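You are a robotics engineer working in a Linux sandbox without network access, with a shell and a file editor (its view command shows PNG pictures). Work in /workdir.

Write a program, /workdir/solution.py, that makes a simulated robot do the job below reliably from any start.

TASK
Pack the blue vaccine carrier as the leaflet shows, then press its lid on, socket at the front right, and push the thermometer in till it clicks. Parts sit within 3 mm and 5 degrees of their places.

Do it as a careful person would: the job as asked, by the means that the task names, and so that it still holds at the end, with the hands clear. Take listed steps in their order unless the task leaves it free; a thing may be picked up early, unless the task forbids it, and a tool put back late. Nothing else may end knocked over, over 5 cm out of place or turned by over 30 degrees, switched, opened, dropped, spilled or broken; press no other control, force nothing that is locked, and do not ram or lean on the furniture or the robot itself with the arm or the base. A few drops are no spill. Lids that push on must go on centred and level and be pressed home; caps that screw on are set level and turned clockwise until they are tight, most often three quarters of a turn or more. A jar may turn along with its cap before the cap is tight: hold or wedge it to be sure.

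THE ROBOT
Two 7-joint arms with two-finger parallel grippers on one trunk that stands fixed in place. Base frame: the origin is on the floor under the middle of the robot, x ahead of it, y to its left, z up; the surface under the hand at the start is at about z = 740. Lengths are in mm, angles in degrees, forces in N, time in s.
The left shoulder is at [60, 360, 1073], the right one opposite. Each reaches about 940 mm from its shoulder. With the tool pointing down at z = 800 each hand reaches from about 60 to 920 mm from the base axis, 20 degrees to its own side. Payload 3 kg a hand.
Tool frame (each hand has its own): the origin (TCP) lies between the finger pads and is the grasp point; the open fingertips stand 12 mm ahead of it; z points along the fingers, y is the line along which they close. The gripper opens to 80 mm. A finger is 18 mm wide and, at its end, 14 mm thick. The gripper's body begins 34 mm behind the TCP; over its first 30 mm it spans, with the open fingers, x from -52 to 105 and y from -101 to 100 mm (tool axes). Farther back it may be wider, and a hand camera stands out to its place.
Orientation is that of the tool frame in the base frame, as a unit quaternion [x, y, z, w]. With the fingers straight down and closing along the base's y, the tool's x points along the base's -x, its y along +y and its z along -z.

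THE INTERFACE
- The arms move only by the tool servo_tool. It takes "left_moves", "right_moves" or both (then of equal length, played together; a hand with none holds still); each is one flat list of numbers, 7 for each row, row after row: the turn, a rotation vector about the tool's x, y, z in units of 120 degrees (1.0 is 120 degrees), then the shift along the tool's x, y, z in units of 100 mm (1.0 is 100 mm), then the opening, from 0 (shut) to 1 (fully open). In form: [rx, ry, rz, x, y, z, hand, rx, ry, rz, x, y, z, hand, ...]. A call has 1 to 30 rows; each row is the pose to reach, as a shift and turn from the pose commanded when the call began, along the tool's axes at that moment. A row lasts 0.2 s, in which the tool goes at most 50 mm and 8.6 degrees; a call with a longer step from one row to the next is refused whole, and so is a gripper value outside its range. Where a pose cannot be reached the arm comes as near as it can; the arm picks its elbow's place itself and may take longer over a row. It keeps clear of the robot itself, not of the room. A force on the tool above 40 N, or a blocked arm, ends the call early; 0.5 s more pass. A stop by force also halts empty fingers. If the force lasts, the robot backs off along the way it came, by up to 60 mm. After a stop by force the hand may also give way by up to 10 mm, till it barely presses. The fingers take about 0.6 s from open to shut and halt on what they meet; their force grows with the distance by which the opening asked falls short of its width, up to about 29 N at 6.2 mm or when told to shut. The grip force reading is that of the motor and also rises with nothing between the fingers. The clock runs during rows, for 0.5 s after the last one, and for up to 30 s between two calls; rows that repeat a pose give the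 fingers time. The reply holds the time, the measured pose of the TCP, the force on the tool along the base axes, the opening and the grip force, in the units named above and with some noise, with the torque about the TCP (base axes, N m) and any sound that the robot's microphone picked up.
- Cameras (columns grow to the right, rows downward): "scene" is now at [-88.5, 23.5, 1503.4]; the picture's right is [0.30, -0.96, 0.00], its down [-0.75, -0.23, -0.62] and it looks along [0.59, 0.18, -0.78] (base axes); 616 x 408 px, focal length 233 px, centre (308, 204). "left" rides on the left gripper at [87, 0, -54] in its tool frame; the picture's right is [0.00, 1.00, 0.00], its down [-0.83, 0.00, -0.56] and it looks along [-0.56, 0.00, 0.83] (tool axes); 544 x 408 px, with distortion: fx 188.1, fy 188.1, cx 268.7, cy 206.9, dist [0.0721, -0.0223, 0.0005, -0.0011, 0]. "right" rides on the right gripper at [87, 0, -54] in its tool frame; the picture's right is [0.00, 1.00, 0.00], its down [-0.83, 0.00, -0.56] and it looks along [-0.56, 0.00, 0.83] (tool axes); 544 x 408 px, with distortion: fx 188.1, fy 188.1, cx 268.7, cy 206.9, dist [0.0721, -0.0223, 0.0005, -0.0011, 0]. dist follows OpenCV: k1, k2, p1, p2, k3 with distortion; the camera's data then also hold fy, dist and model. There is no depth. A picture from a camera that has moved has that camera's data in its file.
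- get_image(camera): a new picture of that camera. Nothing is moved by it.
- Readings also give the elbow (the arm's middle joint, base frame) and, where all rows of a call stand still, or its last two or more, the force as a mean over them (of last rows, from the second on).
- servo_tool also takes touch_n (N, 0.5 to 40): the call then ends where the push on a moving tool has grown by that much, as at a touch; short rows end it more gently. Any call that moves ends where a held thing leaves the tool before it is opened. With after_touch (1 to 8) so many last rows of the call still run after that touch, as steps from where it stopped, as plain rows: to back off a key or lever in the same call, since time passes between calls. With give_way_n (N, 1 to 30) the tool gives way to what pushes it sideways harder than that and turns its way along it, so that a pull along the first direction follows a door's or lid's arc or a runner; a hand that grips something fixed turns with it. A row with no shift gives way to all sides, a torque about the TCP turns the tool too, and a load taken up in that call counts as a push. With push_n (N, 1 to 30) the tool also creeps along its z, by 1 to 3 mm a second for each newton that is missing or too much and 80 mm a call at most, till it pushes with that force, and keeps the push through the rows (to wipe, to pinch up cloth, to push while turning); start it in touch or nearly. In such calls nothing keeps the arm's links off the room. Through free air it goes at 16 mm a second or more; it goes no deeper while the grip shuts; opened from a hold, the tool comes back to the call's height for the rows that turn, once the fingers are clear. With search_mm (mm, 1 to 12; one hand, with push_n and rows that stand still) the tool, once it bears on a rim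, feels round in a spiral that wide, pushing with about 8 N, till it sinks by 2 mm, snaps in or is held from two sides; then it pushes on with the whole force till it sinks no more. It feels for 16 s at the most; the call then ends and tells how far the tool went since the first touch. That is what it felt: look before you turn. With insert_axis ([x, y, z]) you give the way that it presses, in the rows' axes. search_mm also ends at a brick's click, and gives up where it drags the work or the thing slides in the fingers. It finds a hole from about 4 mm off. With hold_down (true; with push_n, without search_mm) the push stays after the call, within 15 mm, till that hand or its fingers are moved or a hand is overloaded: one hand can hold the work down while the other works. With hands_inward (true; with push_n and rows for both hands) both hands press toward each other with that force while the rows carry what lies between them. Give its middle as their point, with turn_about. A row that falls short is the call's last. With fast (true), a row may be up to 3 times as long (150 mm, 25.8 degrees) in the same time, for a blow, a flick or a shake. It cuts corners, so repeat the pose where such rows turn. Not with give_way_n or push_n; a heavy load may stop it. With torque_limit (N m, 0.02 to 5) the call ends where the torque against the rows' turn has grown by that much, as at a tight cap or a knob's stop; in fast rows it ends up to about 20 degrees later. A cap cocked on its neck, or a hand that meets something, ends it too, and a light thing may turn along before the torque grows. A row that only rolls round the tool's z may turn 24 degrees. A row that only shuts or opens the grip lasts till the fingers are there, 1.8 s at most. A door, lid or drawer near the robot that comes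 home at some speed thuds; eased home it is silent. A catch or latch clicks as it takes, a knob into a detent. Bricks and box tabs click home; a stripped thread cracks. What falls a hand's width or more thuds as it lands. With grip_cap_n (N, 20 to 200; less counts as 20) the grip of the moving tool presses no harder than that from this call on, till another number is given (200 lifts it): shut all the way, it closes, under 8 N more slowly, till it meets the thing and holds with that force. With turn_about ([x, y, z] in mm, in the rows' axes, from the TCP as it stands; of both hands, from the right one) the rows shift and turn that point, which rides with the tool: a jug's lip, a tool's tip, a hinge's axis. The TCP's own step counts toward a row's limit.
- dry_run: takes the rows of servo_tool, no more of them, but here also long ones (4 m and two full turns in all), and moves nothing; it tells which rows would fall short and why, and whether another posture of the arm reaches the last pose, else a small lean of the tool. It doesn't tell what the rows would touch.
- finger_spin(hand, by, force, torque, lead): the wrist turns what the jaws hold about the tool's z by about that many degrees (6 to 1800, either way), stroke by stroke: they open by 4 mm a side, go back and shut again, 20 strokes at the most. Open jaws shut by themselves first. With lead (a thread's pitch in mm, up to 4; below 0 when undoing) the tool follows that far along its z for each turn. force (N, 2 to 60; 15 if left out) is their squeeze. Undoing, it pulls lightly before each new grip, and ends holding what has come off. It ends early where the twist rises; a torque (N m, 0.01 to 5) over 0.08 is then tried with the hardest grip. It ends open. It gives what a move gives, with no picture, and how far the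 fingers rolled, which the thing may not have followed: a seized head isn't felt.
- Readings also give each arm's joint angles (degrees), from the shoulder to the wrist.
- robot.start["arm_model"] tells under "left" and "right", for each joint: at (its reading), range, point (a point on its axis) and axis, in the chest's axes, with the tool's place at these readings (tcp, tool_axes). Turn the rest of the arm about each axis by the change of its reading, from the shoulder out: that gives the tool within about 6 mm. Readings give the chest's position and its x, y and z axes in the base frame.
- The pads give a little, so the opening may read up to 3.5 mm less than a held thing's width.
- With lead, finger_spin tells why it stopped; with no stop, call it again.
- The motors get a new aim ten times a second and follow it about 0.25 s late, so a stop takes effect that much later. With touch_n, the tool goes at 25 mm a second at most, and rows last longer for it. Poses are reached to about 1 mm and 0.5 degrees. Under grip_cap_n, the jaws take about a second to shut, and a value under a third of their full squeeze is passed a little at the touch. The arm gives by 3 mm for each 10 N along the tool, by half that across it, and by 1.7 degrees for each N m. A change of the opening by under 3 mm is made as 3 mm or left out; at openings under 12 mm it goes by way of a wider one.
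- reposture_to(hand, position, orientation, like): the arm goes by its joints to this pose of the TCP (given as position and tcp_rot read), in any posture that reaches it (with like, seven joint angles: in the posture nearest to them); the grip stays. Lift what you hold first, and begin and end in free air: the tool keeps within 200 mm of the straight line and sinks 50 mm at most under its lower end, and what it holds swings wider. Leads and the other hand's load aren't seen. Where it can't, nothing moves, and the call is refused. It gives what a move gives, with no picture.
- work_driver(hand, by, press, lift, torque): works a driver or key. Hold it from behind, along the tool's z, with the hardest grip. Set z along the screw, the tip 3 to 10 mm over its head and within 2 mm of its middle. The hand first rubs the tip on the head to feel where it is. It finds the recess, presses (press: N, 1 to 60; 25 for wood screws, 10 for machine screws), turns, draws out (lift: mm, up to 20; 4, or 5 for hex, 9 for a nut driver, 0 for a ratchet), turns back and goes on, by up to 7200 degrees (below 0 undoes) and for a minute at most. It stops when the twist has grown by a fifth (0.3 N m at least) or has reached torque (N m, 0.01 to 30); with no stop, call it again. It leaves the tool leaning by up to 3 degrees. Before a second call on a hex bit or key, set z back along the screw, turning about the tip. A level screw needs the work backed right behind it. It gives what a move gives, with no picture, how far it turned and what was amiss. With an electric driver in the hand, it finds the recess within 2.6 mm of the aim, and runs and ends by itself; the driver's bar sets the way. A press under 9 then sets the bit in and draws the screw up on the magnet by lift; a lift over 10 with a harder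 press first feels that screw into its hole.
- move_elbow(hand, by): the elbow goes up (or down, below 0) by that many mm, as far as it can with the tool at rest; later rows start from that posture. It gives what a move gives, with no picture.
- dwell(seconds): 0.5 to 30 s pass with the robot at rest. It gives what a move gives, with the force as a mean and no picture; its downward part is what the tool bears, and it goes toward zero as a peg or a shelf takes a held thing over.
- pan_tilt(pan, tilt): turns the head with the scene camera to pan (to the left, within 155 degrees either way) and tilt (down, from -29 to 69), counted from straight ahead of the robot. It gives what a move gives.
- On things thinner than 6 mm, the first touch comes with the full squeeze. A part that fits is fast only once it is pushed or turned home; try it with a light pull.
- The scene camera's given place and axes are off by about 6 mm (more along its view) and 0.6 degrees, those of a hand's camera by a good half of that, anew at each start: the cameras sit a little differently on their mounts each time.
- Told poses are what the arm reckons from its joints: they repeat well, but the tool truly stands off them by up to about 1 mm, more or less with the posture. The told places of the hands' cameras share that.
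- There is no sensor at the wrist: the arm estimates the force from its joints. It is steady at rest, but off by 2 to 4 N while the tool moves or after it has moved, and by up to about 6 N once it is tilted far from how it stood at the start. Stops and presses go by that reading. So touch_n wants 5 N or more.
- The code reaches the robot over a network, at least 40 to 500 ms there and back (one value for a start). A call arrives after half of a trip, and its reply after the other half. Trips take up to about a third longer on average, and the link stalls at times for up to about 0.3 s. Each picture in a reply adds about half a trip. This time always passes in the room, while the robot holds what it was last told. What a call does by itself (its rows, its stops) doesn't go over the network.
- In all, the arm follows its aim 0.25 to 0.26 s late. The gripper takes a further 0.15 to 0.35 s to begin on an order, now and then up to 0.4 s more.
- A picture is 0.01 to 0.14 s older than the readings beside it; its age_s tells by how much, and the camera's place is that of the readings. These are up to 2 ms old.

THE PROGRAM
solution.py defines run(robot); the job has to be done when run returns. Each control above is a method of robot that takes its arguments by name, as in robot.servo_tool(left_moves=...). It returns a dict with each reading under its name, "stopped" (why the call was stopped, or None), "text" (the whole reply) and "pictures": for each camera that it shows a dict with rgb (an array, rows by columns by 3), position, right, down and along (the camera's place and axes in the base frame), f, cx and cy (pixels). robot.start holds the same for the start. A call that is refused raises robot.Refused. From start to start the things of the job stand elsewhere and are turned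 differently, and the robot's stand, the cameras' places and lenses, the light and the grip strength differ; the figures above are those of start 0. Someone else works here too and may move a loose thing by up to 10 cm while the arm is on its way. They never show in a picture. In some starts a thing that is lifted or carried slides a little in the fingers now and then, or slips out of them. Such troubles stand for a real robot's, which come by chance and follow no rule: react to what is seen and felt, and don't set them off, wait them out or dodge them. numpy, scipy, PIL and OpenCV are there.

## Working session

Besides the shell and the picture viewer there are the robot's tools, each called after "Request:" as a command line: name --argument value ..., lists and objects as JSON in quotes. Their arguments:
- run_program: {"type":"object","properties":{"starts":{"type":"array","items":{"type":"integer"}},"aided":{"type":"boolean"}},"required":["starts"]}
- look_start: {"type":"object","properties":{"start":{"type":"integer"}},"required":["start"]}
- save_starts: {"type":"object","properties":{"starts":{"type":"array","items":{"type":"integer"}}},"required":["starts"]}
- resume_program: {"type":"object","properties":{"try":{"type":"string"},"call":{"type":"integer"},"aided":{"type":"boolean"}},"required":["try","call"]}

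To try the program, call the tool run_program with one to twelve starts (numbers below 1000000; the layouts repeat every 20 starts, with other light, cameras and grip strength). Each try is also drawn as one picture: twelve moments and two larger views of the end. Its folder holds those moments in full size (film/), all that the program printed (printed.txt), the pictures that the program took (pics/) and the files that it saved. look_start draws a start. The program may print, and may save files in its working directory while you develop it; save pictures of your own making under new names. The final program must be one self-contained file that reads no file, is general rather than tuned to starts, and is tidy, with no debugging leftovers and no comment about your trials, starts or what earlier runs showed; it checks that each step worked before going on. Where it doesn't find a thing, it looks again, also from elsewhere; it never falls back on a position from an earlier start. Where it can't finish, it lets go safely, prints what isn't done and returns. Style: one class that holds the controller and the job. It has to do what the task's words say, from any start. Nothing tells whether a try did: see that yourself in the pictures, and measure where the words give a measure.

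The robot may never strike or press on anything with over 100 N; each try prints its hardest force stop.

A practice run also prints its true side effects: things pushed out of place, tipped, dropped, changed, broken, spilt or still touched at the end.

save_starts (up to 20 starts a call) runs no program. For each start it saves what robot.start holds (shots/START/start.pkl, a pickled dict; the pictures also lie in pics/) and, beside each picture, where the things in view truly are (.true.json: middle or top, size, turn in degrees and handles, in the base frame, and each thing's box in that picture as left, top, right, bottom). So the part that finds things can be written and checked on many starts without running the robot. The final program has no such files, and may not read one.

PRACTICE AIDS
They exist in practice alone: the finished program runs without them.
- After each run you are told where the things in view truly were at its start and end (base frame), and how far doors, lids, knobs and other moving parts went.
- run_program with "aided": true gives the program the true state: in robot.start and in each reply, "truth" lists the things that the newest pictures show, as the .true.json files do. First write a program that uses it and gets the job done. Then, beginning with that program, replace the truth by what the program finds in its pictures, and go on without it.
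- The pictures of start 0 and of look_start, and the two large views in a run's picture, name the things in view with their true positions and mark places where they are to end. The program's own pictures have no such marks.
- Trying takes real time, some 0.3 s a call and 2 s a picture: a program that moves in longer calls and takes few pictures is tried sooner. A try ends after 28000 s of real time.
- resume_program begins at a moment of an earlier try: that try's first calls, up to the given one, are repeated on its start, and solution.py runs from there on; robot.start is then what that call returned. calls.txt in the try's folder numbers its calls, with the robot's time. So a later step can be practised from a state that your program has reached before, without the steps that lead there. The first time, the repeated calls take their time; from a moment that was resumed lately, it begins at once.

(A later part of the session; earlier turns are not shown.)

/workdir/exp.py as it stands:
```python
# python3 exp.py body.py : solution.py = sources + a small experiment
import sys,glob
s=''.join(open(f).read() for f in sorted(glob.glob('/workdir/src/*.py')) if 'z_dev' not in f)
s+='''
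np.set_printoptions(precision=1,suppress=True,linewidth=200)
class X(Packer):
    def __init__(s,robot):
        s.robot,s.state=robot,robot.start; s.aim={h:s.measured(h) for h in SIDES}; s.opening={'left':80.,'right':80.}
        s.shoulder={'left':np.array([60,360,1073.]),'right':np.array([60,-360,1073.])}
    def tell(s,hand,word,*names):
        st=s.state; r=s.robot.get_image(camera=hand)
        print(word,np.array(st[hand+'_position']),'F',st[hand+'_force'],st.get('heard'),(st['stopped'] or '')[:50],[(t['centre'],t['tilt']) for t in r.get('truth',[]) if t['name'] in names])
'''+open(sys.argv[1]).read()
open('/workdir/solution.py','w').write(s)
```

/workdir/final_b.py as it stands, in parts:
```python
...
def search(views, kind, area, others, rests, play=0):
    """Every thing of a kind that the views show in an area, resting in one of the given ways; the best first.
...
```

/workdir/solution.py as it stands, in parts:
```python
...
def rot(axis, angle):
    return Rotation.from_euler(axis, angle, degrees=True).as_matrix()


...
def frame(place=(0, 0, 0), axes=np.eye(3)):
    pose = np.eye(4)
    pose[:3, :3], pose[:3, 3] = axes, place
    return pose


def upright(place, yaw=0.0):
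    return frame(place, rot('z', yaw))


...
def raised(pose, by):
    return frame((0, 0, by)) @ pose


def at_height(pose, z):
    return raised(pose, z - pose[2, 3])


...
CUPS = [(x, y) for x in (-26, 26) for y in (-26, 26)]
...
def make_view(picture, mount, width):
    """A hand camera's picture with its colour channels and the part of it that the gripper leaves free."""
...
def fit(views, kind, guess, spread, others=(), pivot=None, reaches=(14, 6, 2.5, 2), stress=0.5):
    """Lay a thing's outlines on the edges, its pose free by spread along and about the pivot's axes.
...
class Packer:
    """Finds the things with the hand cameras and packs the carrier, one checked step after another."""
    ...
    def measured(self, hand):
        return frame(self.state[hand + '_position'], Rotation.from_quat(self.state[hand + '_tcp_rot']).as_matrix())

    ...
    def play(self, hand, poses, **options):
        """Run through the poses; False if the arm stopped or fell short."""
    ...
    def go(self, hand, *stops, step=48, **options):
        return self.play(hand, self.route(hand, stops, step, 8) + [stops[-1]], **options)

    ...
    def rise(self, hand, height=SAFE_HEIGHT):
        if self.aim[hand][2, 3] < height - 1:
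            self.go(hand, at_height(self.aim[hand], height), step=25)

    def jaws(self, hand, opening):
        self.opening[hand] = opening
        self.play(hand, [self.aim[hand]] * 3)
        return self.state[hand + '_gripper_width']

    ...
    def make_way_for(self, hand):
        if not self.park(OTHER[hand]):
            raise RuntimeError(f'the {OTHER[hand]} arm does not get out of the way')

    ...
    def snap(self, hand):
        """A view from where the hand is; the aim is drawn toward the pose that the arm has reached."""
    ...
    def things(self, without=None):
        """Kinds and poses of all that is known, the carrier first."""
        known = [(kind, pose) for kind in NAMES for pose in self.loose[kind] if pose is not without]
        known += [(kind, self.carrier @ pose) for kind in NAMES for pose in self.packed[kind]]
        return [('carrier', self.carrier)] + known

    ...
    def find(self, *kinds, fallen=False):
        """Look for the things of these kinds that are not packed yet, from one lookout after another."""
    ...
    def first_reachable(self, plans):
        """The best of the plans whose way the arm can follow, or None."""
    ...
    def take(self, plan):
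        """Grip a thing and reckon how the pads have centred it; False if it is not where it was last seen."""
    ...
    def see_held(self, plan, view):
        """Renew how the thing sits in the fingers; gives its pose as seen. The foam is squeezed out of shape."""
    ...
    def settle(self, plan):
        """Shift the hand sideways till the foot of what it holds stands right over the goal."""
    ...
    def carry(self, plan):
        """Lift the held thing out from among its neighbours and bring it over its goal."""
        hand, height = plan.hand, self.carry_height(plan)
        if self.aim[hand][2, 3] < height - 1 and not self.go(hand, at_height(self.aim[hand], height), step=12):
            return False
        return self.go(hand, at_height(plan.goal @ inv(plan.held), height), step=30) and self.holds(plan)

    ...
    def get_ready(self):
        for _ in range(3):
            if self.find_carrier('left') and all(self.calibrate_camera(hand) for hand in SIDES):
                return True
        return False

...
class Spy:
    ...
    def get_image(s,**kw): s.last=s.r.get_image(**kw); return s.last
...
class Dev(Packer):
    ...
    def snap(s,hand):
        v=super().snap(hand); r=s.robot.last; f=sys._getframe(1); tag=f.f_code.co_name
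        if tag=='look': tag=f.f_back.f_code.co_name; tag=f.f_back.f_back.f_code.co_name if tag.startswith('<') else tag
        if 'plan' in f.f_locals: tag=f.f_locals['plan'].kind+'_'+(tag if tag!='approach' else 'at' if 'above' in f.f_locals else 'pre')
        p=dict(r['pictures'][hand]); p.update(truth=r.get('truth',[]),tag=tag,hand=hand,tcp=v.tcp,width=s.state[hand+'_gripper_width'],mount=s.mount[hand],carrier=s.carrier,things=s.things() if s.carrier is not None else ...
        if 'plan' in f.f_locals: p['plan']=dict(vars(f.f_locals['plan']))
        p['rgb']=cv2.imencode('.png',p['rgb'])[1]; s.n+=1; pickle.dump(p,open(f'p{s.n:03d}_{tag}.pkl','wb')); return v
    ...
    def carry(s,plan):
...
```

```bash
cd /workdir && python3 - <<'EOF'
import glob,re,collections
import numpy as np
n=0; tot=0
J=[]
for f in sorted(glob.glob('runs/0[12]*/arm.txt')):
    if int(f[5:8])<14: continue
    tot+=1; last={}
    for l in open(f):
        w=l.replace('[',' ').replace(']',' ').split(); h=w[1]; j=np.array(w[11:18],float); tcp=w[3:6]; el=w[7:10]; tag=' '.join(w[18:])
        if 'look' in tag: J.append(j)
        if h in last and abs(j[2])>75 and abs(last[h][2])<=75: print(f[5:-8],w[0],h,tcp,'el',el,j,tag); n+=1
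        last[h]=j
print(n,tot)
J=np.array(J); print(len(J))
for lo,hi in ((0,130),(130,150),(150,160),(160,165),(165,170),(170,175)):
    m=(J[:,3]>=lo)&(J[:,3]<hi); print(lo,hi,m.sum(),(np.abs(J[m,2])>55).sum(),(np.abs(J[m,2])>75).sum())
EOF
grep -c REPOSTURE runs/02[138]*/arm.txt | grep -v ":0"; grep -c REFUSED runs/0[12]*/log.txt | grep -v ":0"
```

```text
014_start21 212.3 right ['513.', '-253.', '971.'] el ['111.', '-285.', '1387.'] [-62. -12.  76. 136.  12.  54. -21.] go travel look
014_start22 257.5 right ['615.', '106.', '951.'] el ['198.', '-115.', '1239.'] [-107.  -49.  133.   79.   36.   68.   21.] go carry deliver
014_start25 415.6 right ['528.', '-249.', '952.'] el ['170.', '-484.', '1354.'] [-78.  28.  92. 137. -37.  50. -49.] go carry deliver
014_start25 462.9 right ['546.', '-295.', '952.'] el ['169.', '-514.', '1340.'] [ -81.   32.   90.  135.  -42.   54. -112.] go carry deliver
014_start26 233.0 right ['379.', '-113.', '849.'] el ['105.', '-258.', '1380.'] [-71.  -9. 113. 155.  22.  23.  12.] go take move
014_start27 315.0 left ['501.', '-218.', '872.'] el ['122.', '56.', '1175.'] [-88. -64. 121.  78.  55.  68.  28.] go travel take
014_start35 240.2 right ['529.', '-174.', '972.'] el ['127.', '-256.', '1375.'] [-82. -14. 102. 129.  16.  56. -15.] go travel look
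015_start42 137.2 right ['418.', '-139.', '907.'] el ['180.', '-504.', '1341.'] [ -76.   33.   93.  157. -118.   24.   93.] go rise let_go
015_start42 153.5 right ['397.', '-76.', '946.'] el ['268.', '-398.', '1322.'] [-33.  39.  93. 140. -77.  91. -33.] go travel look
015_start42 263.2 right ['515.', '-189.', '907.'] el ['202.', '-530.', '1313.'] [-72.  38.  80. 146.  -8.  21. -76.] go rise let_go
015_start42 308.4 left ['383.', '-150.', '910.'] el ['-13.', '127.', '1290.'] [-55. -40. 117. 126. -35.  24. -72.] go travel take
015_start42 505.9 right ['412.', '-138.', '813.'] el ['-37.', '-79.', '1207.'] [-56. -59. 114. 162. -10. -16.  99.] go lower deliver
015_start45 534.6 right ['472.', '-237.', '814.'] el ['115.', '-138.', '1306.'] [-85. -37. 115. 155. -21.   3. 103.] go lower deliver
015_start48 136.8 right ['380.', '-328.', '828.'] el ['17.', '-106.', '1274.'] [-62. -46. 106. 168. 148.  29. -89.] go carry deliver
015_start48 786.5 right ['354.', '132.', '992.'] el ['117.', '-101.', '1264.'] [-87. -45. 122.  85.  47. 111.  70.] go travel look
016_start41 236.4 left ['324.', '381.', '852.'] el ['-14.', '53.', '1155.'] [-61. -75.  90. 174.  90.  74. -61.] go carry deliver
016_start41 256.4 left ['422.', '395.', '945.'] el ['230.', '118.', '1210.'] [-109.  -64.   90.  125.   42.  111.  -39.] go travel look
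016_start41 375.5 right ['510.', '-252.', '972.'] el ['103.', '-267.', '1383.'] [-64. -15.  77. 137.  17.  54. -24.] go travel look
016_start42 78.8 left ['413.', '386.', '853.'] el ['124.', '251.', '1374.'] [-80. -17.  93. 162. 109.  13. -95.] go carry deliver
016_start42 98.4 left ['511.', '400.', '945.'] el ['267.', '237.', '1294.'] [-131.  -40.  116.  109.   27.  101.  -18.] go travel look
016_start50 78.0 left ['456.', '370.', '853.'] el ['125.', '530.', '1344.'] [ -95.   28.   76.  156. -105.   19.   79.] go carry deliver
016_start50 85.7 left ['456.', '370.', '907.'] el ['70.', '503.', '1366.'] [-120.   25.  103.  161.  -82.   18.   60.] go rise let_go
016_start50 102.5 left ['471.', '304.', '945.'] el ['202.', '511.', '1325.'] [-70.  39.  98. 144. -76.  92. -31.] go travel look
017_start41 106.6 left ['419.', '560.', '944.'] el ['300.', '278.', '1279.'] [-142.  -46.  103.  117.   33.  102.  -25.] go travel look
017_start42 78.6 left ['413.', '386.', '853.'] el ['125.', '252.', '1374.'] [-80. -17.  93. 161. 110.  13. -95.] go carry deliver
017_start42 98.1 left ['512.', '401.', '945.'] el ['268.', '239.', '1294.'] [-132.  -40.  116.  108.   28.  101.  -18.] go travel look
017_start42 947.0 left ['400.', '588.', '812.'] el ['118.', '515.', '1355.'] [  90.  -18. -134.  153.  -50.   14.  -73.] go lower deliver
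017_start42 1007.1 left ['403.', '587.', '842.'] el ['86.', '513.', '1360.'] [  70.  -20. -111.  151.  -42.   28.  -81.] go travel take
017_start42 1027.3 left ['401.', '587.', '813.'] el ['105.', '527.', '1350.'] [  83.  -21. -129.  153.  -49.   15.  -77.] go lower deliver
017_start43 80.5 left ['493.', '450.', '907.'] el ['112.', '422.', '1389.'] [-125.    8.  108.  161.  -12.    1.   -9.] go rise let_go
017_start50 77.8 left ['455.', '370.', '853.'] el ['127.', '522.', '1349.'] [ -95.   26.   76.  156. -104.   17.   79.] go carry deliver
017_start50 85.5 left ['455.', '370.', '907.'] el ['71.', '497.', '1369.'] [-121.   24.  104.  161.  -81.   17.   59.] go rise let_go
017_start50 102.3 left ['471.', '304.', '945.'] el ['200.', '509.', '1328.'] [-70.  38.  98. 144. -76.  91. -31.] go travel look
018_start41 108.4 left ['419.', '560.', '946.'] el ['302.', '274.', '1275.'] [-142.  -47.  102.  117.   34.  103.  -26.] go travel look
018_start42 79.2 left ['412.', '387.', '853.'] el ['124.', '253.', '1375.'] [-80. -17.  93. 161. 110.  13. -96.] go carry deliver
018_start42 99.4 left ['511.', '401.', '945.'] el ['268.', '237.', '1293.'] [-131.  -40.  116.  108.   28.  102.  -18.] go travel look
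019_start28 216.7 right ['367.', '-151.', '852.'] el ['64.', '-242.', '1378.'] [-48. -15.  90. 159.  38.  25. -18.] go approach take
019_start28 227.5 right ['461.', '48.', '974.'] el ['77.', '-178.', '1343.'] [-71. -26. 112. 119.  30.  55. -10.] go carry carry
019_start29 478.1 left ['581.', '244.', '952.'] el ['239.', '560.', '1258.'] [ -66.   54.   88.  124.  -59.   69. -128.] go carry carry
019_start29 496.2 left ['582.', '242.', '908.'] el ['253.', '559.', '1246.'] [ -63.   55.   82.  125.  -63.   65. -126.] go rise let_go
019_start30 346.6 right ['454.', '-164.', '872.'] el ['230.', '-492.', '1318.'] [-60.  37.  81. 144. -57.  45. -25.] go travel approach
019_start30 357.2 right ['455.', '-164.', '952.'] el ['188.', '-514.', '1331.'] [-74.  38. 100. 144. -48.  55. -30.] go carry carry
019_start30 388.6 right ['554.', '-227.', '871.'] el ['254.', '-542.', '1262.'] [ -61.   50.   76.  130.  -63.   56. -109.] go travel approach
019_start30 399.5 right ['553.', '-227.', '952.'] el ['222.', '-541.', '1292.'] [ -68.   46.   89.  130.  -54.   63. -113.] go carry carry
019_start30 491.0 left ['452.', '-256.', '872.'] el ['115.', '61.', '1191.'] [-88. -59. 130.  78.  46.  65.  35.] go travel approach
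019_start32 292.2 right ['401.', '-249.', '826.'] el ['132.', '-275.', '1380.'] [-87.  -9. 113. 162.  31.  17.  -5.] go approach take
019_start32 304.7 right ['617.', '86.', '951.'] el ['192.', '-116.', '1245.'] [-105.  -48.  130.   82.   38.   67.   18.] go carry carry
019_start33 343.0 right ['314.', '-212.', '801.'] el ['1.', '-160.', '1324.'] [ -51.  -34.  104.  165.   82.   33. -114.] go approach take
019_start33 353.2 right ['440.', '162.', '952.'] el ['39.', '-84.', '1246.'] [-69. -52. 108. 100.  53.  70. -63.] go carry carry
019_start33 562.9 right ['435.', '-274.', '1006.'] el ['121.', '-483.', '1369.'] [-98.  26. 111. 136. -15.  78.  30.] go park run
019_start34 253.1 left ['533.', '108.', '975.'] el ['110.', '69.', '1212.'] [-84. -63.  93. 105.  44.  94. -56.] go travel look
019_start36 267.3 right ['495.', '-94.', '951.'] el ['198.', '-391.', '1367.'] [ -48.   19.   80.  133.  -26.   47. -129.] go carry carry
019_start37 294.2 right ['399.', '-85.', '952.'] el ['145.', '-405.', '1385.'] [-78.  18. 116. 147. -23.  44.  55.] go carry carry
019_start37 503.7 right ['444.', '-228.', '990.'] el ['124.', '-497.', '1363.'] [-95.  30. 112. 142. -18.  64.  17.] go park make_way_for
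019_start39 377.9 right ['330.', '-244.', '802.'] el ['92.', '-226.', '1369.'] [ -70.  -16.  112.  168.   66.   16. -188.] go approach take
019_start39 388.2 right ['434.', '146.', '952.'] el ['45.', '-104.', '1275.'] [ -69.  -45.  112.  105.   47.   64. -147.] go carry carry
020_start59 150.9 right ['394.', '117.', '966.'] el ['51.', '-165.', '1334.'] [-65. -28. 115. 116.  32.  56.  26.] go carry carry
021_start61 278.4 right ['511.', '-252.', '973.'] el ['103.', '-267.', '1383.'] [-63. -15.  76. 137.  17.  54. -24.] go travel look
021_start62 334.3 right ['416.', '-137.', '872.'] el ['164.', '-361.', '1383.'] [-52.   9.  80. 152. -20.  28.  46.] go travel approach
021_start62 345.8 right ['418.', '-138.', '952.'] el ['137.', '-439.', '1381.'] [-88.  22. 118. 149. -28.  45.  53.] go carry carry
021_start65 158.3 left ['554.', '56.', '974.'] el ['131.', '192.', '1344.'] [-89. -25. 116. 117.  28.  55.  13.] go carry carry
021_start65 417.2 right ['475.', '-243.', '873.'] el ['195.', '-519.', '1324.'] [-73.  36.  82. 146. -55.  44. -35.] go travel approach
021_start65 429.4 right ['474.', '-242.', '952.'] el ['149.', '-535.', '1334.'] [-87.  38. 102. 145. -47.  55. -40.] go carry carry
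021_start65 461.9 right ['529.', '-251.', '872.'] el ['227.', '-544.', '1285.'] [ -67.   45.   78.  136.  -61.   52. -112.] go travel approach
021_start65 474.2 right ['526.', '-250.', '952.'] el ['189.', '-548.', '1307.'] [ -77.   43.   93.  136.  -52.   60. -116.] go carry carry
021_start66 752.2 right ['317.', '20.', '972.'] el ['8.', '-249.', '1376.'] [-24. -20.  77. 138.  27.  56.  10.] go travel look
021_start67 360.9 left ['501.', '-220.', '872.'] el ['133.', '63.', '1188.'] [-91. -60. 128.  78.  49.  65.  30.] go travel approach
021_start68 258.5 right ['368.', '-150.', '852.'] el ['82.', '-263.', '1384.'] [-47. -11.  88. 160.  29.  23. -11.] go approach take
021_start68 271.1 right ['461.', '48.', '974.'] el ['87.', '-189.', '1350.'] [-74. -23. 116. 119.  26.  54.  -8.] go carry carry
021_start69 487.9 left ['584.', '218.', '975.'] el ['146.', '353.', '1388.'] [ -64.    2.   77.  141.  -29.   17. -140.] go travel look
021_start70 278.5 right ['450.', '-256.', '874.'] el ['124.', '-311.', '1390.'] [-59.  -5.  76. 155.  11.  26.   7.] go travel approach
021_start70 295.3 right ['626.', '134.', '952.'] el ['216.', '-108.', '1210.'] [-110.  -55.  132.   68.   39.   73.   24.] go carry carry
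023_start73 274.2 right ['367.', '-100.', '896.'] el ['1.', '-214.', '1359.'] [-37. -27.  83. 153.  44.  40.  14.] go travel approach
023_start73 287.8 right ['464.', '134.', '973.'] el ['75.', '-117.', '1291.'] [-76. -40. 116. 102.  41.  64.  30.] go carry carry
023_start74 232.1 left ['397.', '186.', '979.'] el ['46.', '535.', '1348.'] [-116.   40.  130.  174. -164.   38.  -34.] go travel look
023_start74 261.9 right ['416.', '-141.', '895.'] el ['47.', '-218.', '1367.'] [-49. -23.  86. 151.  39.  38. -24.] go travel approach
023_start74 275.5 right ['519.', '127.', '973.'] el ['108.', '-100.', '1265.'] [-84. -46. 116.  94.  44.  69.  25.] go carry carry
023_start74 528.0 left ['510.', '104.', '976.'] el ['97.', '215.', '1363.'] [-72. -20. 106. 127.  -5.  54. -72.] go travel look
023_start75 218.8 right ['528.', '-173.', '972.'] el ['125.', '-254.', '1375.'] [-81. -14. 101. 129.  17.  55. -16.] go travel look
023_start75 382.6 right ['458.', '240.', '951.'] el ['116.', '-85.', '1240.'] [-88. -49. 130.  80.  38.  68. -57.] go carry carry
023_start75 502.8 right ['438.', '-236.', '985.'] el ['132.', '-472.', '1371.'] [-92.  25. 110. 139. -16.  69.  19.] go park make_way_for
023_start76 283.6 right ['495.', '-94.', '952.'] el ['234.', '-446.', '1336.'] [ -51.   32.   85.  131.  -42.   54. -119.] go carry carry
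023_start76 413.6 right ['522.', '-75.', '981.'] el ['148.', '-184.', '1334.'] [-94. -29. 112. 112.  42.  80.  26.] go travel look
023_start79 464.5 right ['433.', '147.', '951.'] el ['67.', '-122.', '1297.'] [ -74.  -38.  119.  106.   39.   60. -143.] go carry carry
023_start81 427.6 right ['407.', '-207.', '945.'] el ['135.', '-183.', '1337.'] [-89. -29. 106. 125.  23.  94. -16.] go travel look
023_start82 354.9 right ['515.', '-192.', '874.'] el ['245.', '-505.', '1299.'] [-58.  41.  76. 136. -56.  49. -31.] go travel approach
023_start82 365.4 right ['515.', '-191.', '953.'] el ['207.', '-510.', '1324.'] [-69.  38.  92. 135. -47.  57. -36.] go carry carry
023_start82 394.0 right ['417.', '-141.', '874.'] el ['251.', '-539.', '1269.'] [ -62.   51.   86.  147.  -68.   56. -101.] go travel approach
023_start82 404.5 right ['416.', '-140.', '952.'] el ['219.', '-555.', '1281.'] [ -70.   52.  102.  146.  -58.   65. -105.] go carry carry
024_start72 204.2 left ['625.', '272.', '976.'] el ['229.', '499.', '1316.'] [-61.  37.  77. 117. -42.  61. -44.] go carry carry
024_start78 821.8 right ['522.', '-115.', '836.'] el ['125.', '-140.', '1306.'] [-90. -34. 126. 143.   4.   2.  62.] go travel approach
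024_start82 349.0 right ['463.', '-66.', '1060.'] el ['163.', '-377.', '1383.'] [-60.  16. 103. 122. -24.  73. -32.] go rise straighten
024_start84 535.7 right ['450.', '-200.', '872.'] el ['212.', '-528.', '1308.'] [-69.  41.  85. 147. -61.  48. -11.] go travel approach
024_start84 546.4 right ['451.', '-199.', '952.'] el ['171.', '-548.', '1316.'] [-81.  43. 103. 146. -52.  59. -16.] go carry carry
024_start84 577.9 right ['345.', '-104.', '874.'] el ['265.', '-533.', '1260.'] [-58.  54.  90. 153. -72.  58. -75.] go travel approach
024_start84 588.0 right ['344.', '-103.', '952.'] el ['237.', '-555.', '1267.'] [-65.  56. 106. 152. -60.  68. -79.] go carry carry
028_start109 379.9 left ['514.', '-128.', '873.'] el ['122.', '85.', '1239.'] [-89. -50. 127.  97.  46.  58.  21.] go travel approach
028_start115 313.7 right ['530.', '-172.', '972.'] el ['122.', '-243.', '1371.'] [-80. -17. 100. 128.  19.  56. -17.] go travel look
028_start85 144.7 left ['541.', '238.', '976.'] el ['169.', '468.', '1362.'] [-77.  25.  93. 134. -32.  52. -52.] go carry carry
028_start85 343.2 right ['545.', '-296.', '951.'] el ['172.', '-533.', '1327.'] [-81.  37.  90. 135. -46.  56. -50.] go carry carry
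028_start85 371.2 right ['526.', '-251.', '872.'] el ['227.', '-556.', '1274.'] [ -68.   48.   79.  136.  -63.   54. -110.] go travel approach
028_start85 380.9 right ['527.', '-250.', '952.'] el ['191.', '-558.', '1298.'] [ -77.   46.   93.  136.  -54.   62. -115.] go carry carry
028_start86 312.5 right ['377.', '-112.', '897.'] el ['31.', '-241.', '1376.'] [-35. -20.  78. 154.  34.  36.   2.] go travel approach
028_start86 325.0 right ['499.', '82.', '974.'] el ['105.', '-148.', '1317.'] [-83. -32. 121. 107.  32.  59.   8.] go carry carry
028_start87 335.1 left ['579.', '-162.', '874.'] el ['179.', '76.', '1184.'] [-100.  -61.  128.   76.   48.   66.   23.] go travel approach
028_start88 263.0 right ['366.', '-150.', '852.'] el ['93.', '-278.', '1387.'] [-44.  -8.  83. 161.  21.  22.  -6.] go approach take
028_start88 274.9 right ['461.', '48.', '975.'] el ['85.', '-186.', '1348.'] [-73. -24. 115. 119.  27.  54.  -8.] go carry carry
028_start89 407.7 left ['514.', '-127.', '872.'] el ['122.', '85.', '1239.'] [-89. -50. 127.  97.  47.  57.  20.] go travel approach
028_start90 302.5 right ['455.', '-163.', '872.'] el ['231.', '-490.', '1319.'] [-60.  36.  81. 144. -56.  45. -24.] go travel approach
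028_start90 313.0 right ['454.', '-162.', '952.'] el ['189.', '-513.', '1331.'] [-74.  38. 100. 144. -48.  56. -29.] go carry carry
028_start90 355.1 right ['552.', '-227.', '952.'] el ['221.', '-541.', '1292.'] [ -68.   46.   88.  130.  -54.   63. -114.] go carry carry
028_start90 454.5 left ['451.', '-252.', '872.'] el ['116.', '64.', '1199.'] [-89. -57. 132.  79.  44.  63.  37.] go travel approach
028_start91 226.1 right ['504.', '-255.', '972.'] el ['95.', '-252.', '1379.'] [-63. -18.  76. 138.  20.  55. -27.] go travel look
028_start92 304.6 right ['400.', '-251.', '827.'] el ['124.', '-262.', '1378.'] [-81. -11. 108. 161.  37.  19.  -8.] go approach take
028_start92 317.1 right ['616.', '86.', '952.'] el ['187.', '-111.', '1242.'] [-104.  -49.  127.   83.   41.   68.   18.] go carry carry
028_start93 224.2 right ['368.', '-99.', '896.'] el ['8.', '-221.', '1364.'] [-36. -25.  82. 153.  42.  39.  15.] go travel approach
028_start93 236.6 right ['465.', '134.', '973.'] el ['79.', '-121.', '1295.'] [-77. -39. 117. 102.  38.  64.  31.] go carry carry
028_start93 423.9 left ['466.', '108.', '976.'] el ['90.', '241.', '1376.'] [-63. -14.  99. 130.  -7.  61. -55.] go travel look
028_start94 204.2 left ['397.', '184.', '978.'] el ['54.', '548.', '1340.'] [-113.   42.  126.  174. -164.   39.  -38.] go travel look
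119 75
3011
0 130 2000 86 57
130 150 646 63 22
150 160 188 28 2
160 165 66 7 0
165 170 78 2 1
170 175 33 2 2
runs/021_start60/arm.txt:1
runs/021_start61/arm.txt:1
runs/021_start62/arm.txt:2
runs/021_start64/arm.txt:1
runs/021_start65/arm.txt:3
runs/021_start66/arm.txt:16
runs/021_start67/arm.txt:1
runs/021_start68/arm.txt:2
runs/021_start69/arm.txt:1
runs/021_start70/arm.txt:1
runs/021_start71/arm.txt:1
runs/023_start72/arm.txt:1
runs/023_start73/arm.txt:2
runs/023_start74/arm.txt:5
runs/023_start75/arm.txt:4
runs/023_start76/arm.txt:2
runs/023_start77/arm.txt:2
runs/023_start78/arm.txt:2
runs/023_start79/arm.txt:3
runs/023_start80/arm.txt:1
runs/023_start81/arm.txt:4
runs/023_start82/arm.txt:2
runs/028_start109/arm.txt:1
runs/028_start115/arm.txt:5
runs/028_start85/arm.txt:2
runs/028_start86/arm.txt:2
runs/028_start87/arm.txt:1
runs/028_start88/arm.txt:2
runs/028_start89/arm.txt:1
runs/028_start90/arm.txt:2
runs/028_start91/arm.txt:1
runs/028_start92/arm.txt:2
runs/028_start93/arm.txt:3
runs/028_start94/arm.txt:1
runs/023_start74/log.txt:1
runs/028_start94/log.txt:3
```

```bash
cd /workdir && cat > e_cup.py <<'EOF'
def run(robot):
    s=Packer(robot); s.get_ready(); s.find('rack','vial','foam','dial')
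    hand='right'; s.make_way_for(hand); s.left_end=900; rng=np.random.default_rng(int(s.state['clock']*100))
    rack=s.loose['rack'][0]; out=open('cup.txt','w')
    goals=[rack@upright((*c,5)) for c in CUPS]
    plans=[p for pose in s.loose['vial'] for p in s.plans('vial',pose,goals,s.things(pose)) if p.hand==hand]
    def side(p):
        put=p.goal@inv(p.held); return put[:3,0]@(p.goal-rack)[:3,3]
    plan=s.first_reachable([p for p in plans if side(p)>15][:40]); cup=inv(rack)@plan.goal
    assert s.take(plan); s.carry(plan); put=plan.goal@inv(plan.held); R=put[:3,:3].copy()
    s.go(hand,raised(put,30),step=12)
    v=s.snap(hand); seen=s.see_held(plan,v)
    rack,q=fit([v],'rack',rack,(2,2,0,0,0,2),[('vial',seen)],reaches=(6,4,2.5,2,2),stress=0); print('rack',q)
    plan.goal=rack@cup; seat=plan.goal[:3,3].copy(); s.settle(plan); s.go(hand,raised(s.aim[hand],-25),step=6,touch_n=7); s.jaws(hand,31)
    pose=upright(seat)
    V=[('A',55,(24,)),('B',55,(19,22,25)),('C',57,(24,)),('D',56,(19,22,25))]
    for i in range(97):
        v=s.snap(hand) if i==0 else v
        pose,q=fit([v],'vial',upright(seat),(1.5,1.5,0,0,0,0),reaches=(4,2.5,2,2))
        name,h,ops=V[i%4]
        at=frame(pose[:3,3]+(0,0,h+3),R); s.opening[hand]=31; s.play(hand,[frame(at[:3,3]+(0,0,8),R),at,at,at]); w=s.jaws(hand,0)
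        if not 17<w<23: print('no grip',i,w); break
        held=inv(s.measured(hand))@pose; held[1,3]=0; plan.held=held
        off=rot('z',rng.uniform(0,360))@(rng.uniform(0.5,2.0),0,0)
        plan.goal=upright(seat+off); top=frame(seat+off+(0,0,78.5)-R@(held[:3,3]*(1,1,0)),R)
        ok=s.play(hand,[at_height(s.aim[hand],top[2,3]-10),at_height(s.aim[hand],top[2,3]+3),raised(top,3),raised(top,3),top,top,top])
        real=(s.measured(hand)@held)[:3,3]-seat
        for op in ops: s.jaws(hand,op)
        s.opening[hand]=31; s.play(hand,[s.aim[hand]]*3)
        r=robot.get_image(camera=hand); v=make_view(r['pictures'][hand],s.mount[hand],s.state[hand+'_gripper_width'])
        t=min((t for t in r['truth'] if t['name']=='vaccine vial'),key=lambda t:norm(np.array(t['centre'])-seat))
        bad=t['centre'][2]>seat[2]+29.5
        print(name,ok,*np.round(real@R*(1,1,-1),2),t['centre'][2]-seat[2],t['tilt'],'WEDGED' if bad else 'in',file=out,flush=True)
        if bad:
            d=np.array(t['centre'])-seat; tip=seat+d*(1,1,0)*1.9
            s.go(hand,raised(s.aim[hand],25),step=12); s.jaws(hand,0); s.go(hand,frame((*tip[:2],seat[2]+100),R),step=12); s.go(hand,frame((*tip[:2],seat[2]+68),R),step=4,touch_n=7)
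            z=s.measured(hand)[2,3]-seat[2]; st=s.state['stopped']; s.go(hand,frame(seat+(0,0,100),R),step=12); s.jaws(hand,31); s.go(hand,frame(seat+(0,0,80),R),step=12)
            r=robot.get_image(camera=hand); v=make_view(r['pictures'][hand],s.mount[hand],s.state[hand+'_gripper_width'])
            t2=min((t for t in r['truth'] if t['name']=='vaccine vial'),key=lambda t:norm(np.array(t['centre'])-seat))
            print('# lean',np.round(d@R),'pushed to tcp',round(z,1),bool(st),'->',t2['centre'][2]-seat[2],t2['tilt'],file=out,flush=True)
            if t2['centre'][2]>seat[2]+29.5 or norm((t2['centre']-seat)[:2])>6: print('stuck',i); break
    s.rise(hand)
EOF
python3 exp.py e_cup.py
```

```text
(no output)
```

Request:
run_program --starts '[85,87,92,88]' --aided true

```text
start 85: the program ran to its end; ended at 372 s after 265 calls; force stops 0; side effects: none; picture: runs/029_start85/film.png
truly, at the start (base frame, mm): insulated carrier middle [619.0, 57.0, 808.0], turned -90.0 degrees; ice pack middle [423.0, 425.0, 787.0], turned -84.0 degrees; ice pack middle [437.0, 286.0, 787.0], turned -84.0 degrees; ice pack middle [540.0, 239.0, 787.0], turned -179.0 degrees; ice pack middle [663.0, 261.0, 787.0], turned 6.0 degrees; vial rack middle [482.0, -162.0, 785.0], turned -85.0 degrees; vaccine vial middle [527.0, -250.0, 771.0], turned 120.0 degrees; vaccine vial middle [609.0, -337.0, 771.0], turned 30.0 degrees; vaccine vial middle [474.0, -242.0, 771.0], turned 7.0 degrees; vaccine vial middle [545.0, -296.0, 771.0], turned 77.0 degrees; foam pad middle [642.0, -183.0, 760.0], turned -85.0 degrees; carrier lid middle [593.0, 403.0, 776.0], turned -84.0 degrees; dial thermometer middle [678.0, -335.0, 760.0], turned -85.0 degrees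; vial tray middle [584.0, -238.0, 750.0], turned -85.0 degrees; ice pack tray middle [552.0, 363.0, 746.0], turned -84.0 degrees
truly, at the end (base frame, mm): insulated carrier middle [619.0, 57.0, 808.0], turned -90.0 degrees; ice pack middle [423.0, 425.0, 787.0], turned -84.0 degrees; ice pack middle [437.0, 286.0, 787.0], turned -84.0 degrees; ice pack middle [540.0, 239.0, 787.0], turned -179.0 degrees; ice pack middle [663.0, 261.0, 787.0], turned 6.0 degrees; vial rack middle [482.0, -163.0, 785.0], turned -85.0 degrees; vaccine vial middle [465.0, -196.0, 785.0], turned 152.0 degrees; vaccine vial middle [609.0, -337.0, 771.0], turned 30.0 degrees; vaccine vial middle [474.0, -242.0, 771.0], turned 7.0 degrees; vaccine vial middle [545.0, -296.0, 771.0], turned 77.0 degrees; foam pad middle [642.0, -183.0, 760.0], turned -85.0 degrees; carrier lid middle [593.0, 403.0, 776.0], turned -84.0 degrees; dial thermometer middle [678.0, -335.0, 760.0], turned -85.0 degrees; vial tray middle [584.0, -238.0, 750.0], turned -85.0 degrees; ice pack tray middle [552.0, 363.0, 746.0], turned -84.0 degrees
rack 0.4520143781389509
stuck 29

start 87: the program ran to its end; ended at 178 s after 114 calls; force stops 0; side effects: none; picture: runs/029_start87/film.png
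truly, at the start (base frame, mm): insulated carrier middle [632.0, 190.0, 808.0], turned -90.0 degrees; ice pack middle [471.0, 595.0, 787.0], turned -87.0 degrees; ice pack middle [479.0, 455.0, 787.0], turned -87.0 degrees; ice pack middle [576.0, 413.0, 787.0], turned 3.0 degrees; ice pack middle [703.0, 420.0, 787.0], turned 3.0 degrees; vial rack middle [521.0, -29.0, 785.0], turned 176.0 degrees; vaccine vial middle [579.0, -162.0, 771.0], turned -149.0 degrees; vaccine vial middle [464.0, -162.0, 771.0], turned 63.0 degrees; vaccine vial middle [516.0, -127.0, 771.0], turned -17.0 degrees; vaccine vial middle [501.0, -219.0, 771.0], turned 157.0 degrees; foam pad middle [683.0, -44.0, 760.0], turned -87.0 degrees; carrier lid middle [640.0, 566.0, 776.0], turned -87.0 degrees; dial thermometer middle [673.0, -173.0, 758.0], turned 15.0 degrees; ice pack tray middle [597.0, 527.0, 746.0], turned -87.0 degrees; vial tray middle [608.0, -90.0, 750.0], turned -90.0 degrees
truly, at the end (base frame, mm): insulated carrier middle [632.0, 190.0, 808.0], turned -90.0 degrees; ice pack middle [471.0, 595.0, 787.0], turned -87.0 degrees; ice pack middle [479.0, 455.0, 787.0], turned -87.0 degrees; ice pack middle [576.0, 413.0, 787.0], turned 3.0 degrees; ice pack middle [703.0, 420.0, 787.0], turned 3.0 degrees; vial rack middle [523.0, -30.0, 785.0], turned 178.0 degrees; vaccine vial middle [500.0, -68.0, 781.0], turned -158.0 degrees; vaccine vial middle [464.0, -162.0, 771.0], turned 63.0 degrees; vaccine vial middle [516.0, -127.0, 771.0], turned -17.0 degrees; vaccine vial middle [501.0, -219.0, 771.0], turned 157.0 degrees; foam pad middle [683.0, -44.0, 760.0], turned -87.0 degrees; carrier lid middle [640.0, 566.0, 776.0], turned -87.0 degrees; dial thermometer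 middle [673.0, -173.0, 758.0], turned 15.0 degrees; vial tray middle [608.0, -90.0, 750.0], turned -90.0 degrees; ice pack tray middle [597.0, 527.0, 746.0], turned -87.0 degrees
rack 0.43726447912362904
stuck 7

start 92: the program ran to its end; ended at 232 s after 154 calls; force stops 0; side effects: none; picture: runs/029_start92/film.png
truly, at the start (base frame, mm): insulated carrier middle [591.0, 60.0, 808.0], turned -90.0 degrees; ice pack middle [376.0, 422.0, 787.0], turned -81.0 degrees; ice pack middle [398.0, 284.0, 787.0], turned -81.0 degrees; ice pack middle [499.0, 252.0, 787.0], turned 9.0 degrees; ice pack middle [625.0, 272.0, 787.0], turned 9.0 degrees; vial rack middle [400.0, -157.0, 785.0], turned 96.0 degrees; vaccine vial middle [400.0, -249.0, 771.0], turned -179.0 degrees; vaccine vial middle [429.0, -336.0, 771.0], turned -7.0 degrees; vaccine vial middle [536.0, -341.0, 771.0], turned 68.0 degrees; vaccine vial middle [486.0, -314.0, 771.0], turned -99.0 degrees; foam pad middle [568.0, -191.0, 760.0], turned -90.0 degrees; carrier lid middle [547.0, 410.0, 776.0], turned -81.0 degrees; dial thermometer middle [590.0, -347.0, 760.0], turned -90.0 degrees; vial tray middle [506.0, -241.0, 750.0], turned -90.0 degrees
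truly, at the end (base frame, mm): insulated carrier middle [591.0, 60.0, 808.0], turned -90.0 degrees; ice pack middle [376.0, 422.0, 787.0], turned -81.0 degrees; ice pack middle [398.0, 284.0, 787.0], turned -81.0 degrees; ice pack middle [499.0, 252.0, 787.0], turned 9.0 degrees; ice pack middle [625.0, 272.0, 787.0], turned 9.0 degrees; vial rack middle [403.0, -157.0, 785.0], turned 99.0 degrees; vaccine vial middle [400.0, -249.0, 771.0], turned -179.0 degrees; vaccine vial middle [429.0, -336.0, 771.0], turned -7.0 degrees; vaccine vial middle [536.0, -341.0, 771.0], turned 68.0 degrees; vaccine vial middle [395.0, -187.0, 781.0], turned -92.0 degrees; foam pad middle [568.0, -191.0, 760.0], turned -90.0 degrees; carrier lid middle [547.0, 410.0, 776.0], turned -81.0 degrees; dial thermometer middle [590.0, -347.0, 760.0], turned -90.0 degrees; vial tray middle [506.0, -241.0, 750.0], turned -90.0 degrees; ice pack tray middle [508.0, 368.0, 746.0], turned -81.0 degrees
rack 0.608369627453032
stuck 13

start 88: the program ran to its end; ended at 115 s after 61 calls; force stops 0; side effects: none; picture: runs/029_start88/film.png
truly, at the start (base frame, mm): insulated carrier middle [461.0, 48.0, 808.0], turned -85.0 degrees; ice pack middle [337.0, 425.0, 787.0], turned -89.0 degrees; ice pack middle [339.0, 285.0, 787.0], turned -89.0 degrees; ice pack middle [433.0, 238.0, 787.0], turned 1.0 degrees; ice pack middle [561.0, 240.0, 787.0], turned 1.0 degrees; vial rack middle [367.0, -150.0, 785.0], turned -94.0 degrees; vaccine vial middle [480.0, -353.0, 771.0], turned 59.0 degrees; vaccine vial middle [380.0, -328.0, 771.0], turned 24.0 degrees; vaccine vial middle [426.0, -310.0, 771.0], turned 166.0 degrees; vaccine vial middle [388.0, -234.0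, 771.0], turned 63.0 degrees; foam pad middle [521.0, -197.0, 760.0], turned -94.0 degrees; carrier lid middle [505.0, 388.0, 776.0], turned -89.0 degrees; dial thermometer middle [532.0, -354.0, 760.0], turned -94.0 degrees; vial tray middle [455.0, -242.0, 750.0], turned -94.0 degrees; ice pack tray middle [460.0, 352.0, 746.0], turned -89.0 degrees
truly, at the end (base frame, mm): insulated carrier middle [461.0, 48.0, 808.0], turned -85.0 degrees; ice pack middle [337.0, 425.0, 787.0], turned -89.0 degrees; ice pack middle [339.0, 285.0, 787.0], turned -89.0 degrees; ice pack middle [433.0, 238.0, 787.0], turned 1.0 degrees; ice pack middle [561.0, 240.0, 787.0], turned 1.0 degrees; vial rack middle [366.0, -150.0, 785.0], turned -95.0 degrees; vaccine vial middle [480.0, -353.0, 771.0], turned 59.0 degrees; vaccine vial middle [380.0, -328.0, 771.0], turned 24.0 degrees; vaccine vial middle [334.0, -177.0, 785.0], turned 166.0 degrees; vaccine vial middle [388.0, -234.0, 771.0], turned 63.0 degrees; foam pad middle [521.0, -197.0, 760.0], turned -94.0 degrees; carrier lid middle [505.0, 388.0, 776.0], turned -89.0 degrees; dial thermometer middle [532.0, -354.0, 760.0], turned -94.0 degrees; vial tray middle [455.0, -242.0, 750.0], turned -94.0 degrees; ice pack tray middle [460.0, 352.0, 746.0], turned -89.0 degrees
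rack 0.4366336324940557
stuck 0
```

```bash
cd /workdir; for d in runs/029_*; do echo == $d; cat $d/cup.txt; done
```

```text
== runs/029_start85
A True 1.8 -0.45 20.9 26.164461440714376 0 in
B True -0.33 -0.04 20.6 26.164461440714376 0 in
C True 0.23 -0.68 18.2 26.164461440714376 0 in
D True -0.71 -1.38 19.6 26.164461440714376 0 in
A True 1.37 0.3 20.6 26.164461440714376 0 in
B True 0.45 0.93 21.2 26.164461440714376 0 in
C True 2.09 0.56 18.4 26.164461440714376 0 in
D True -0.0 -0.35 19.5 26.164461440714376 0 in
A True 0.32 0.09 21.2 26.164461440714376 0 in
B True 0.17 -1.01 20.0 26.164461440714376 0 in
C True 1.29 0.26 18.2 26.164461440714376 0 in
D True 0.73 -0.08 19.5 26.164461440714376 0 in
A True 1.01 -0.23 20.7 26.164461440714376 0 in
B True -0.58 0.33 20.7 26.164461440714376 0 in
C True 1.02 0.57 18.9 26.164461440714376 0 in
D True 0.91 -0.25 19.6 26.164461440714376 0 in
A True 1.31 -0.01 20.3 26.164461440714376 0 in
B True 0.22 -0.7 21.2 26.164461440714376 0 in
C True 0.08 0.18 19.0 26.164461440714376 0 in
D True 1.16 1.7 19.6 26.164461440714376 0 in
A True 1.96 -0.04 20.5 26.164461440714376 0 in
B True 0.43 -1.16 20.6 26.164461440714376 0 in
C True 2.05 -0.53 17.8 26.164461440714376 0 in
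D True 0.68 0.74 19.2 26.164461440714376 0 in
A True -1.37 -0.52 20.6 26.164461440714376 0 in
B True 2.08 0.48 21.0 26.164461440714376 0 in
C True 0.88 0.95 18.5 26.164461440714376 0 in
D True 1.71 -0.26 19.5 26.164461440714376 0 in
A True -0.96 -0.27 20.3 26.164461440714376 0 in
B True -0.74 -1.37 20.7 35.164461440714376 25 WEDGED
# lean [ -6.  -5. -35.] pushed to tcp 76.0 True -> 35.164461440714376 26
== runs/029_start87
A True -0.56 -0.75 20.5 28.7840378251816 0 in
B True -0.04 0.42 20.6 28.7840378251816 0 in
C True 0.22 0.61 18.6 28.7840378251816 0 in
D True -2.28 -0.63 19.6 28.7840378251816 0 in
A True 0.43 -0.01 20.3 28.7840378251816 0 in
B True -0.48 -0.45 19.7 28.7840378251816 0 in
C True -1.96 0.65 18.8 28.7840378251816 0 in
D True -0.03 2.15 19.7 47.7840378251816 8 WEDGED
# lean [  1.  -0. -48.] pushed to tcp 67.9 False -> 33.7840378251816 81
== runs/029_start88
A True 1.32 -1.74 21.1 35.640911075984604 18 WEDGED
# lean [  4.  -4. -36.] pushed to tcp 76.2 True -> 35.640911075984604 16
== runs/029_start92
A True -1.29 -0.15 21.2 26.820423922469445 0 in
B True 0.52 1.9 20.6 26.820423922469445 0 in
C True 0.33 1.11 18.6 26.820423922469445 0 in
D True 0.91 0.73 19.9 26.820423922469445 0 in
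A True -0.8 1.56 21.1 26.820423922469445 0 in
B True -1.64 1.22 20.3 26.820423922469445 0 in
C True -0.57 -0.22 18.8 26.820423922469445 0 in
D True 0.97 0.48 20.8 26.820423922469445 0 in
A True -0.93 0.1 21.1 26.820423922469445 0 in
B True -0.72 0.26 20.5 26.820423922469445 0 in
C True 0.41 1.27 18.6 26.820423922469445 0 in
D True -1.25 -0.61 19.5 26.820423922469445 0 in
A True -1.51 -1.04 20.4 26.820423922469445 0 in
B True 0.68 0.45 20.0 31.820423922469445 79 WEDGED
# lean [-16.  -3. -32.] pushed to tcp 68.2 False -> 31.820423922469445 79
```

```bash
cd /workdir
python3 - <<'EOF'
import glob,re,collections
import numpy as np
S=collections.defaultdict(list)
for f in sorted(glob.glob('runs/0[12]*/log.txt')):
    if int(f[5:8]) not in (14,19,21,23,24,28): continue
    first=False; ev=[]
    for l in open(f):
        if ' gripped ' in l: first=True
        m=re.search(r'held (\w+) ([\d.]+) err\[([^\]]*)\].*\[([^\]]*)\] \[([^\]]*)\]',l)
        if m:
            d=np.array(m[4].split(),float); e=np.array(m[3].split(),float)
            if first: S[m[1]].append(d[2]+e[2]); 
            if abs(d[2])>1.8 or abs(d[0])>2 or abs(e[2])>3: ev.append(f"{m[1]}{'' if first else '*'}({d[0]:.1f},{d[2]:.1f}|{e[2]:.1f})")
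            first=False
        if 'left the tool' in l and 'EVENT' in l: ev.append('OUT@'+kind)
        m=re.search(r'plan (\w+)',l)
        if m: kind=m[1]
    if ev: print(f[5:-8],*ev)
for k,v in S.items(): v=np.array(v); print(k,len(v),np.round(np.percentile(v,[1,10,50,90,99]),1),(v>2.5).sum())
EOF
```

```text
014_start25 pack(-0.0,3.4|0.3) pack(-0.0,3.2|0.9) OUT@lid
014_start26 rack(2.0,-2.2|-2.9)
014_start27 dial(0.0,0.4|-3.3)
014_start35 OUT@pack
019_start29 pack(1.3,4.5|1.0)
019_start30 OUT@pack OUT@foam
019_start31 pack(1.0,5.6|1.5) pack*(2.6,-0.1|1.6)
019_start33 pack*(1.0,3.9|0.6)
019_start39 pack*(-2.1,-1.6|0.7)
021_start61 OUT@pack
021_start62 OUT@pack pack(0.6,3.0|1.4) rack(1.2,2.3|1.3)
021_start64 dial(2.1,-0.2|0.4)
021_start65 OUT@pack pack(0.8,3.0|0.8) pack(0.6,4.1|0.6)
021_start66 pack(0.4,2.2|0.9) OUT@pack
021_start67 pack(0.2,2.1|0.7)
023_start73 OUT@pack
023_start74 pack(0.0,2.3|1.0) pack(1.2,2.2|1.1)
023_start76 rack(1.8,-2.4|1.4)
023_start77 rack(0.2,2.6|0.3)
023_start79 pack(2.7,0.3|1.1)
023_start80 vial(-0.2,1.9|0.2)
023_start81 OUT@vial OUT@vial
024_start78 OUT@rack vial(0.2,2.4|0.5) dial(-0.8,-1.9|-2.2)
028_start109 pack(0.7,3.4|0.2)
028_start115 pack(4.4,1.2|9.1) pack*(4.3,0.8|9.1) pack*(4.1,1.2|8.2) pack*(3.5,2.3|7.5)
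028_start85 pack(0.8,3.0|0.5) dial*(1.0,-0.3|4.2)
028_start86 dial*(-0.6,-2.1|1.0) dial*(3.6,2.3|-1.6)
028_start89 OUT@pack pack(1.0,2.5|0.2)
028_start90 OUT@pack
028_start91 pack(0.2,2.3|0.3) OUT@dial dial(-0.4,2.2|-0.4)
028_start92 pack(0.8,2.4|1.0) dial*(1.4,-2.7|0.2)
028_start93 pack(0.2,2.2|0.2) vial(0.4,2.8|0.6) OUT@lid
pack 246 [-0.8 -0.5  0.   1.4  5.1] 17
rack 61 [-2.6 -0.6  0.   0.5  3.2] 2
vial 266 [-1.  -0.6 -0.1  0.5  2.9] 5
foam 60 [-0.8 -0.5  0.   0.6  1.4] 0
lid 60 [-0.6 -0.4  0.   0.4  0.9] 0
dial 63 [-3.4 -1.2  0.1  0.8  2.9] 1
```

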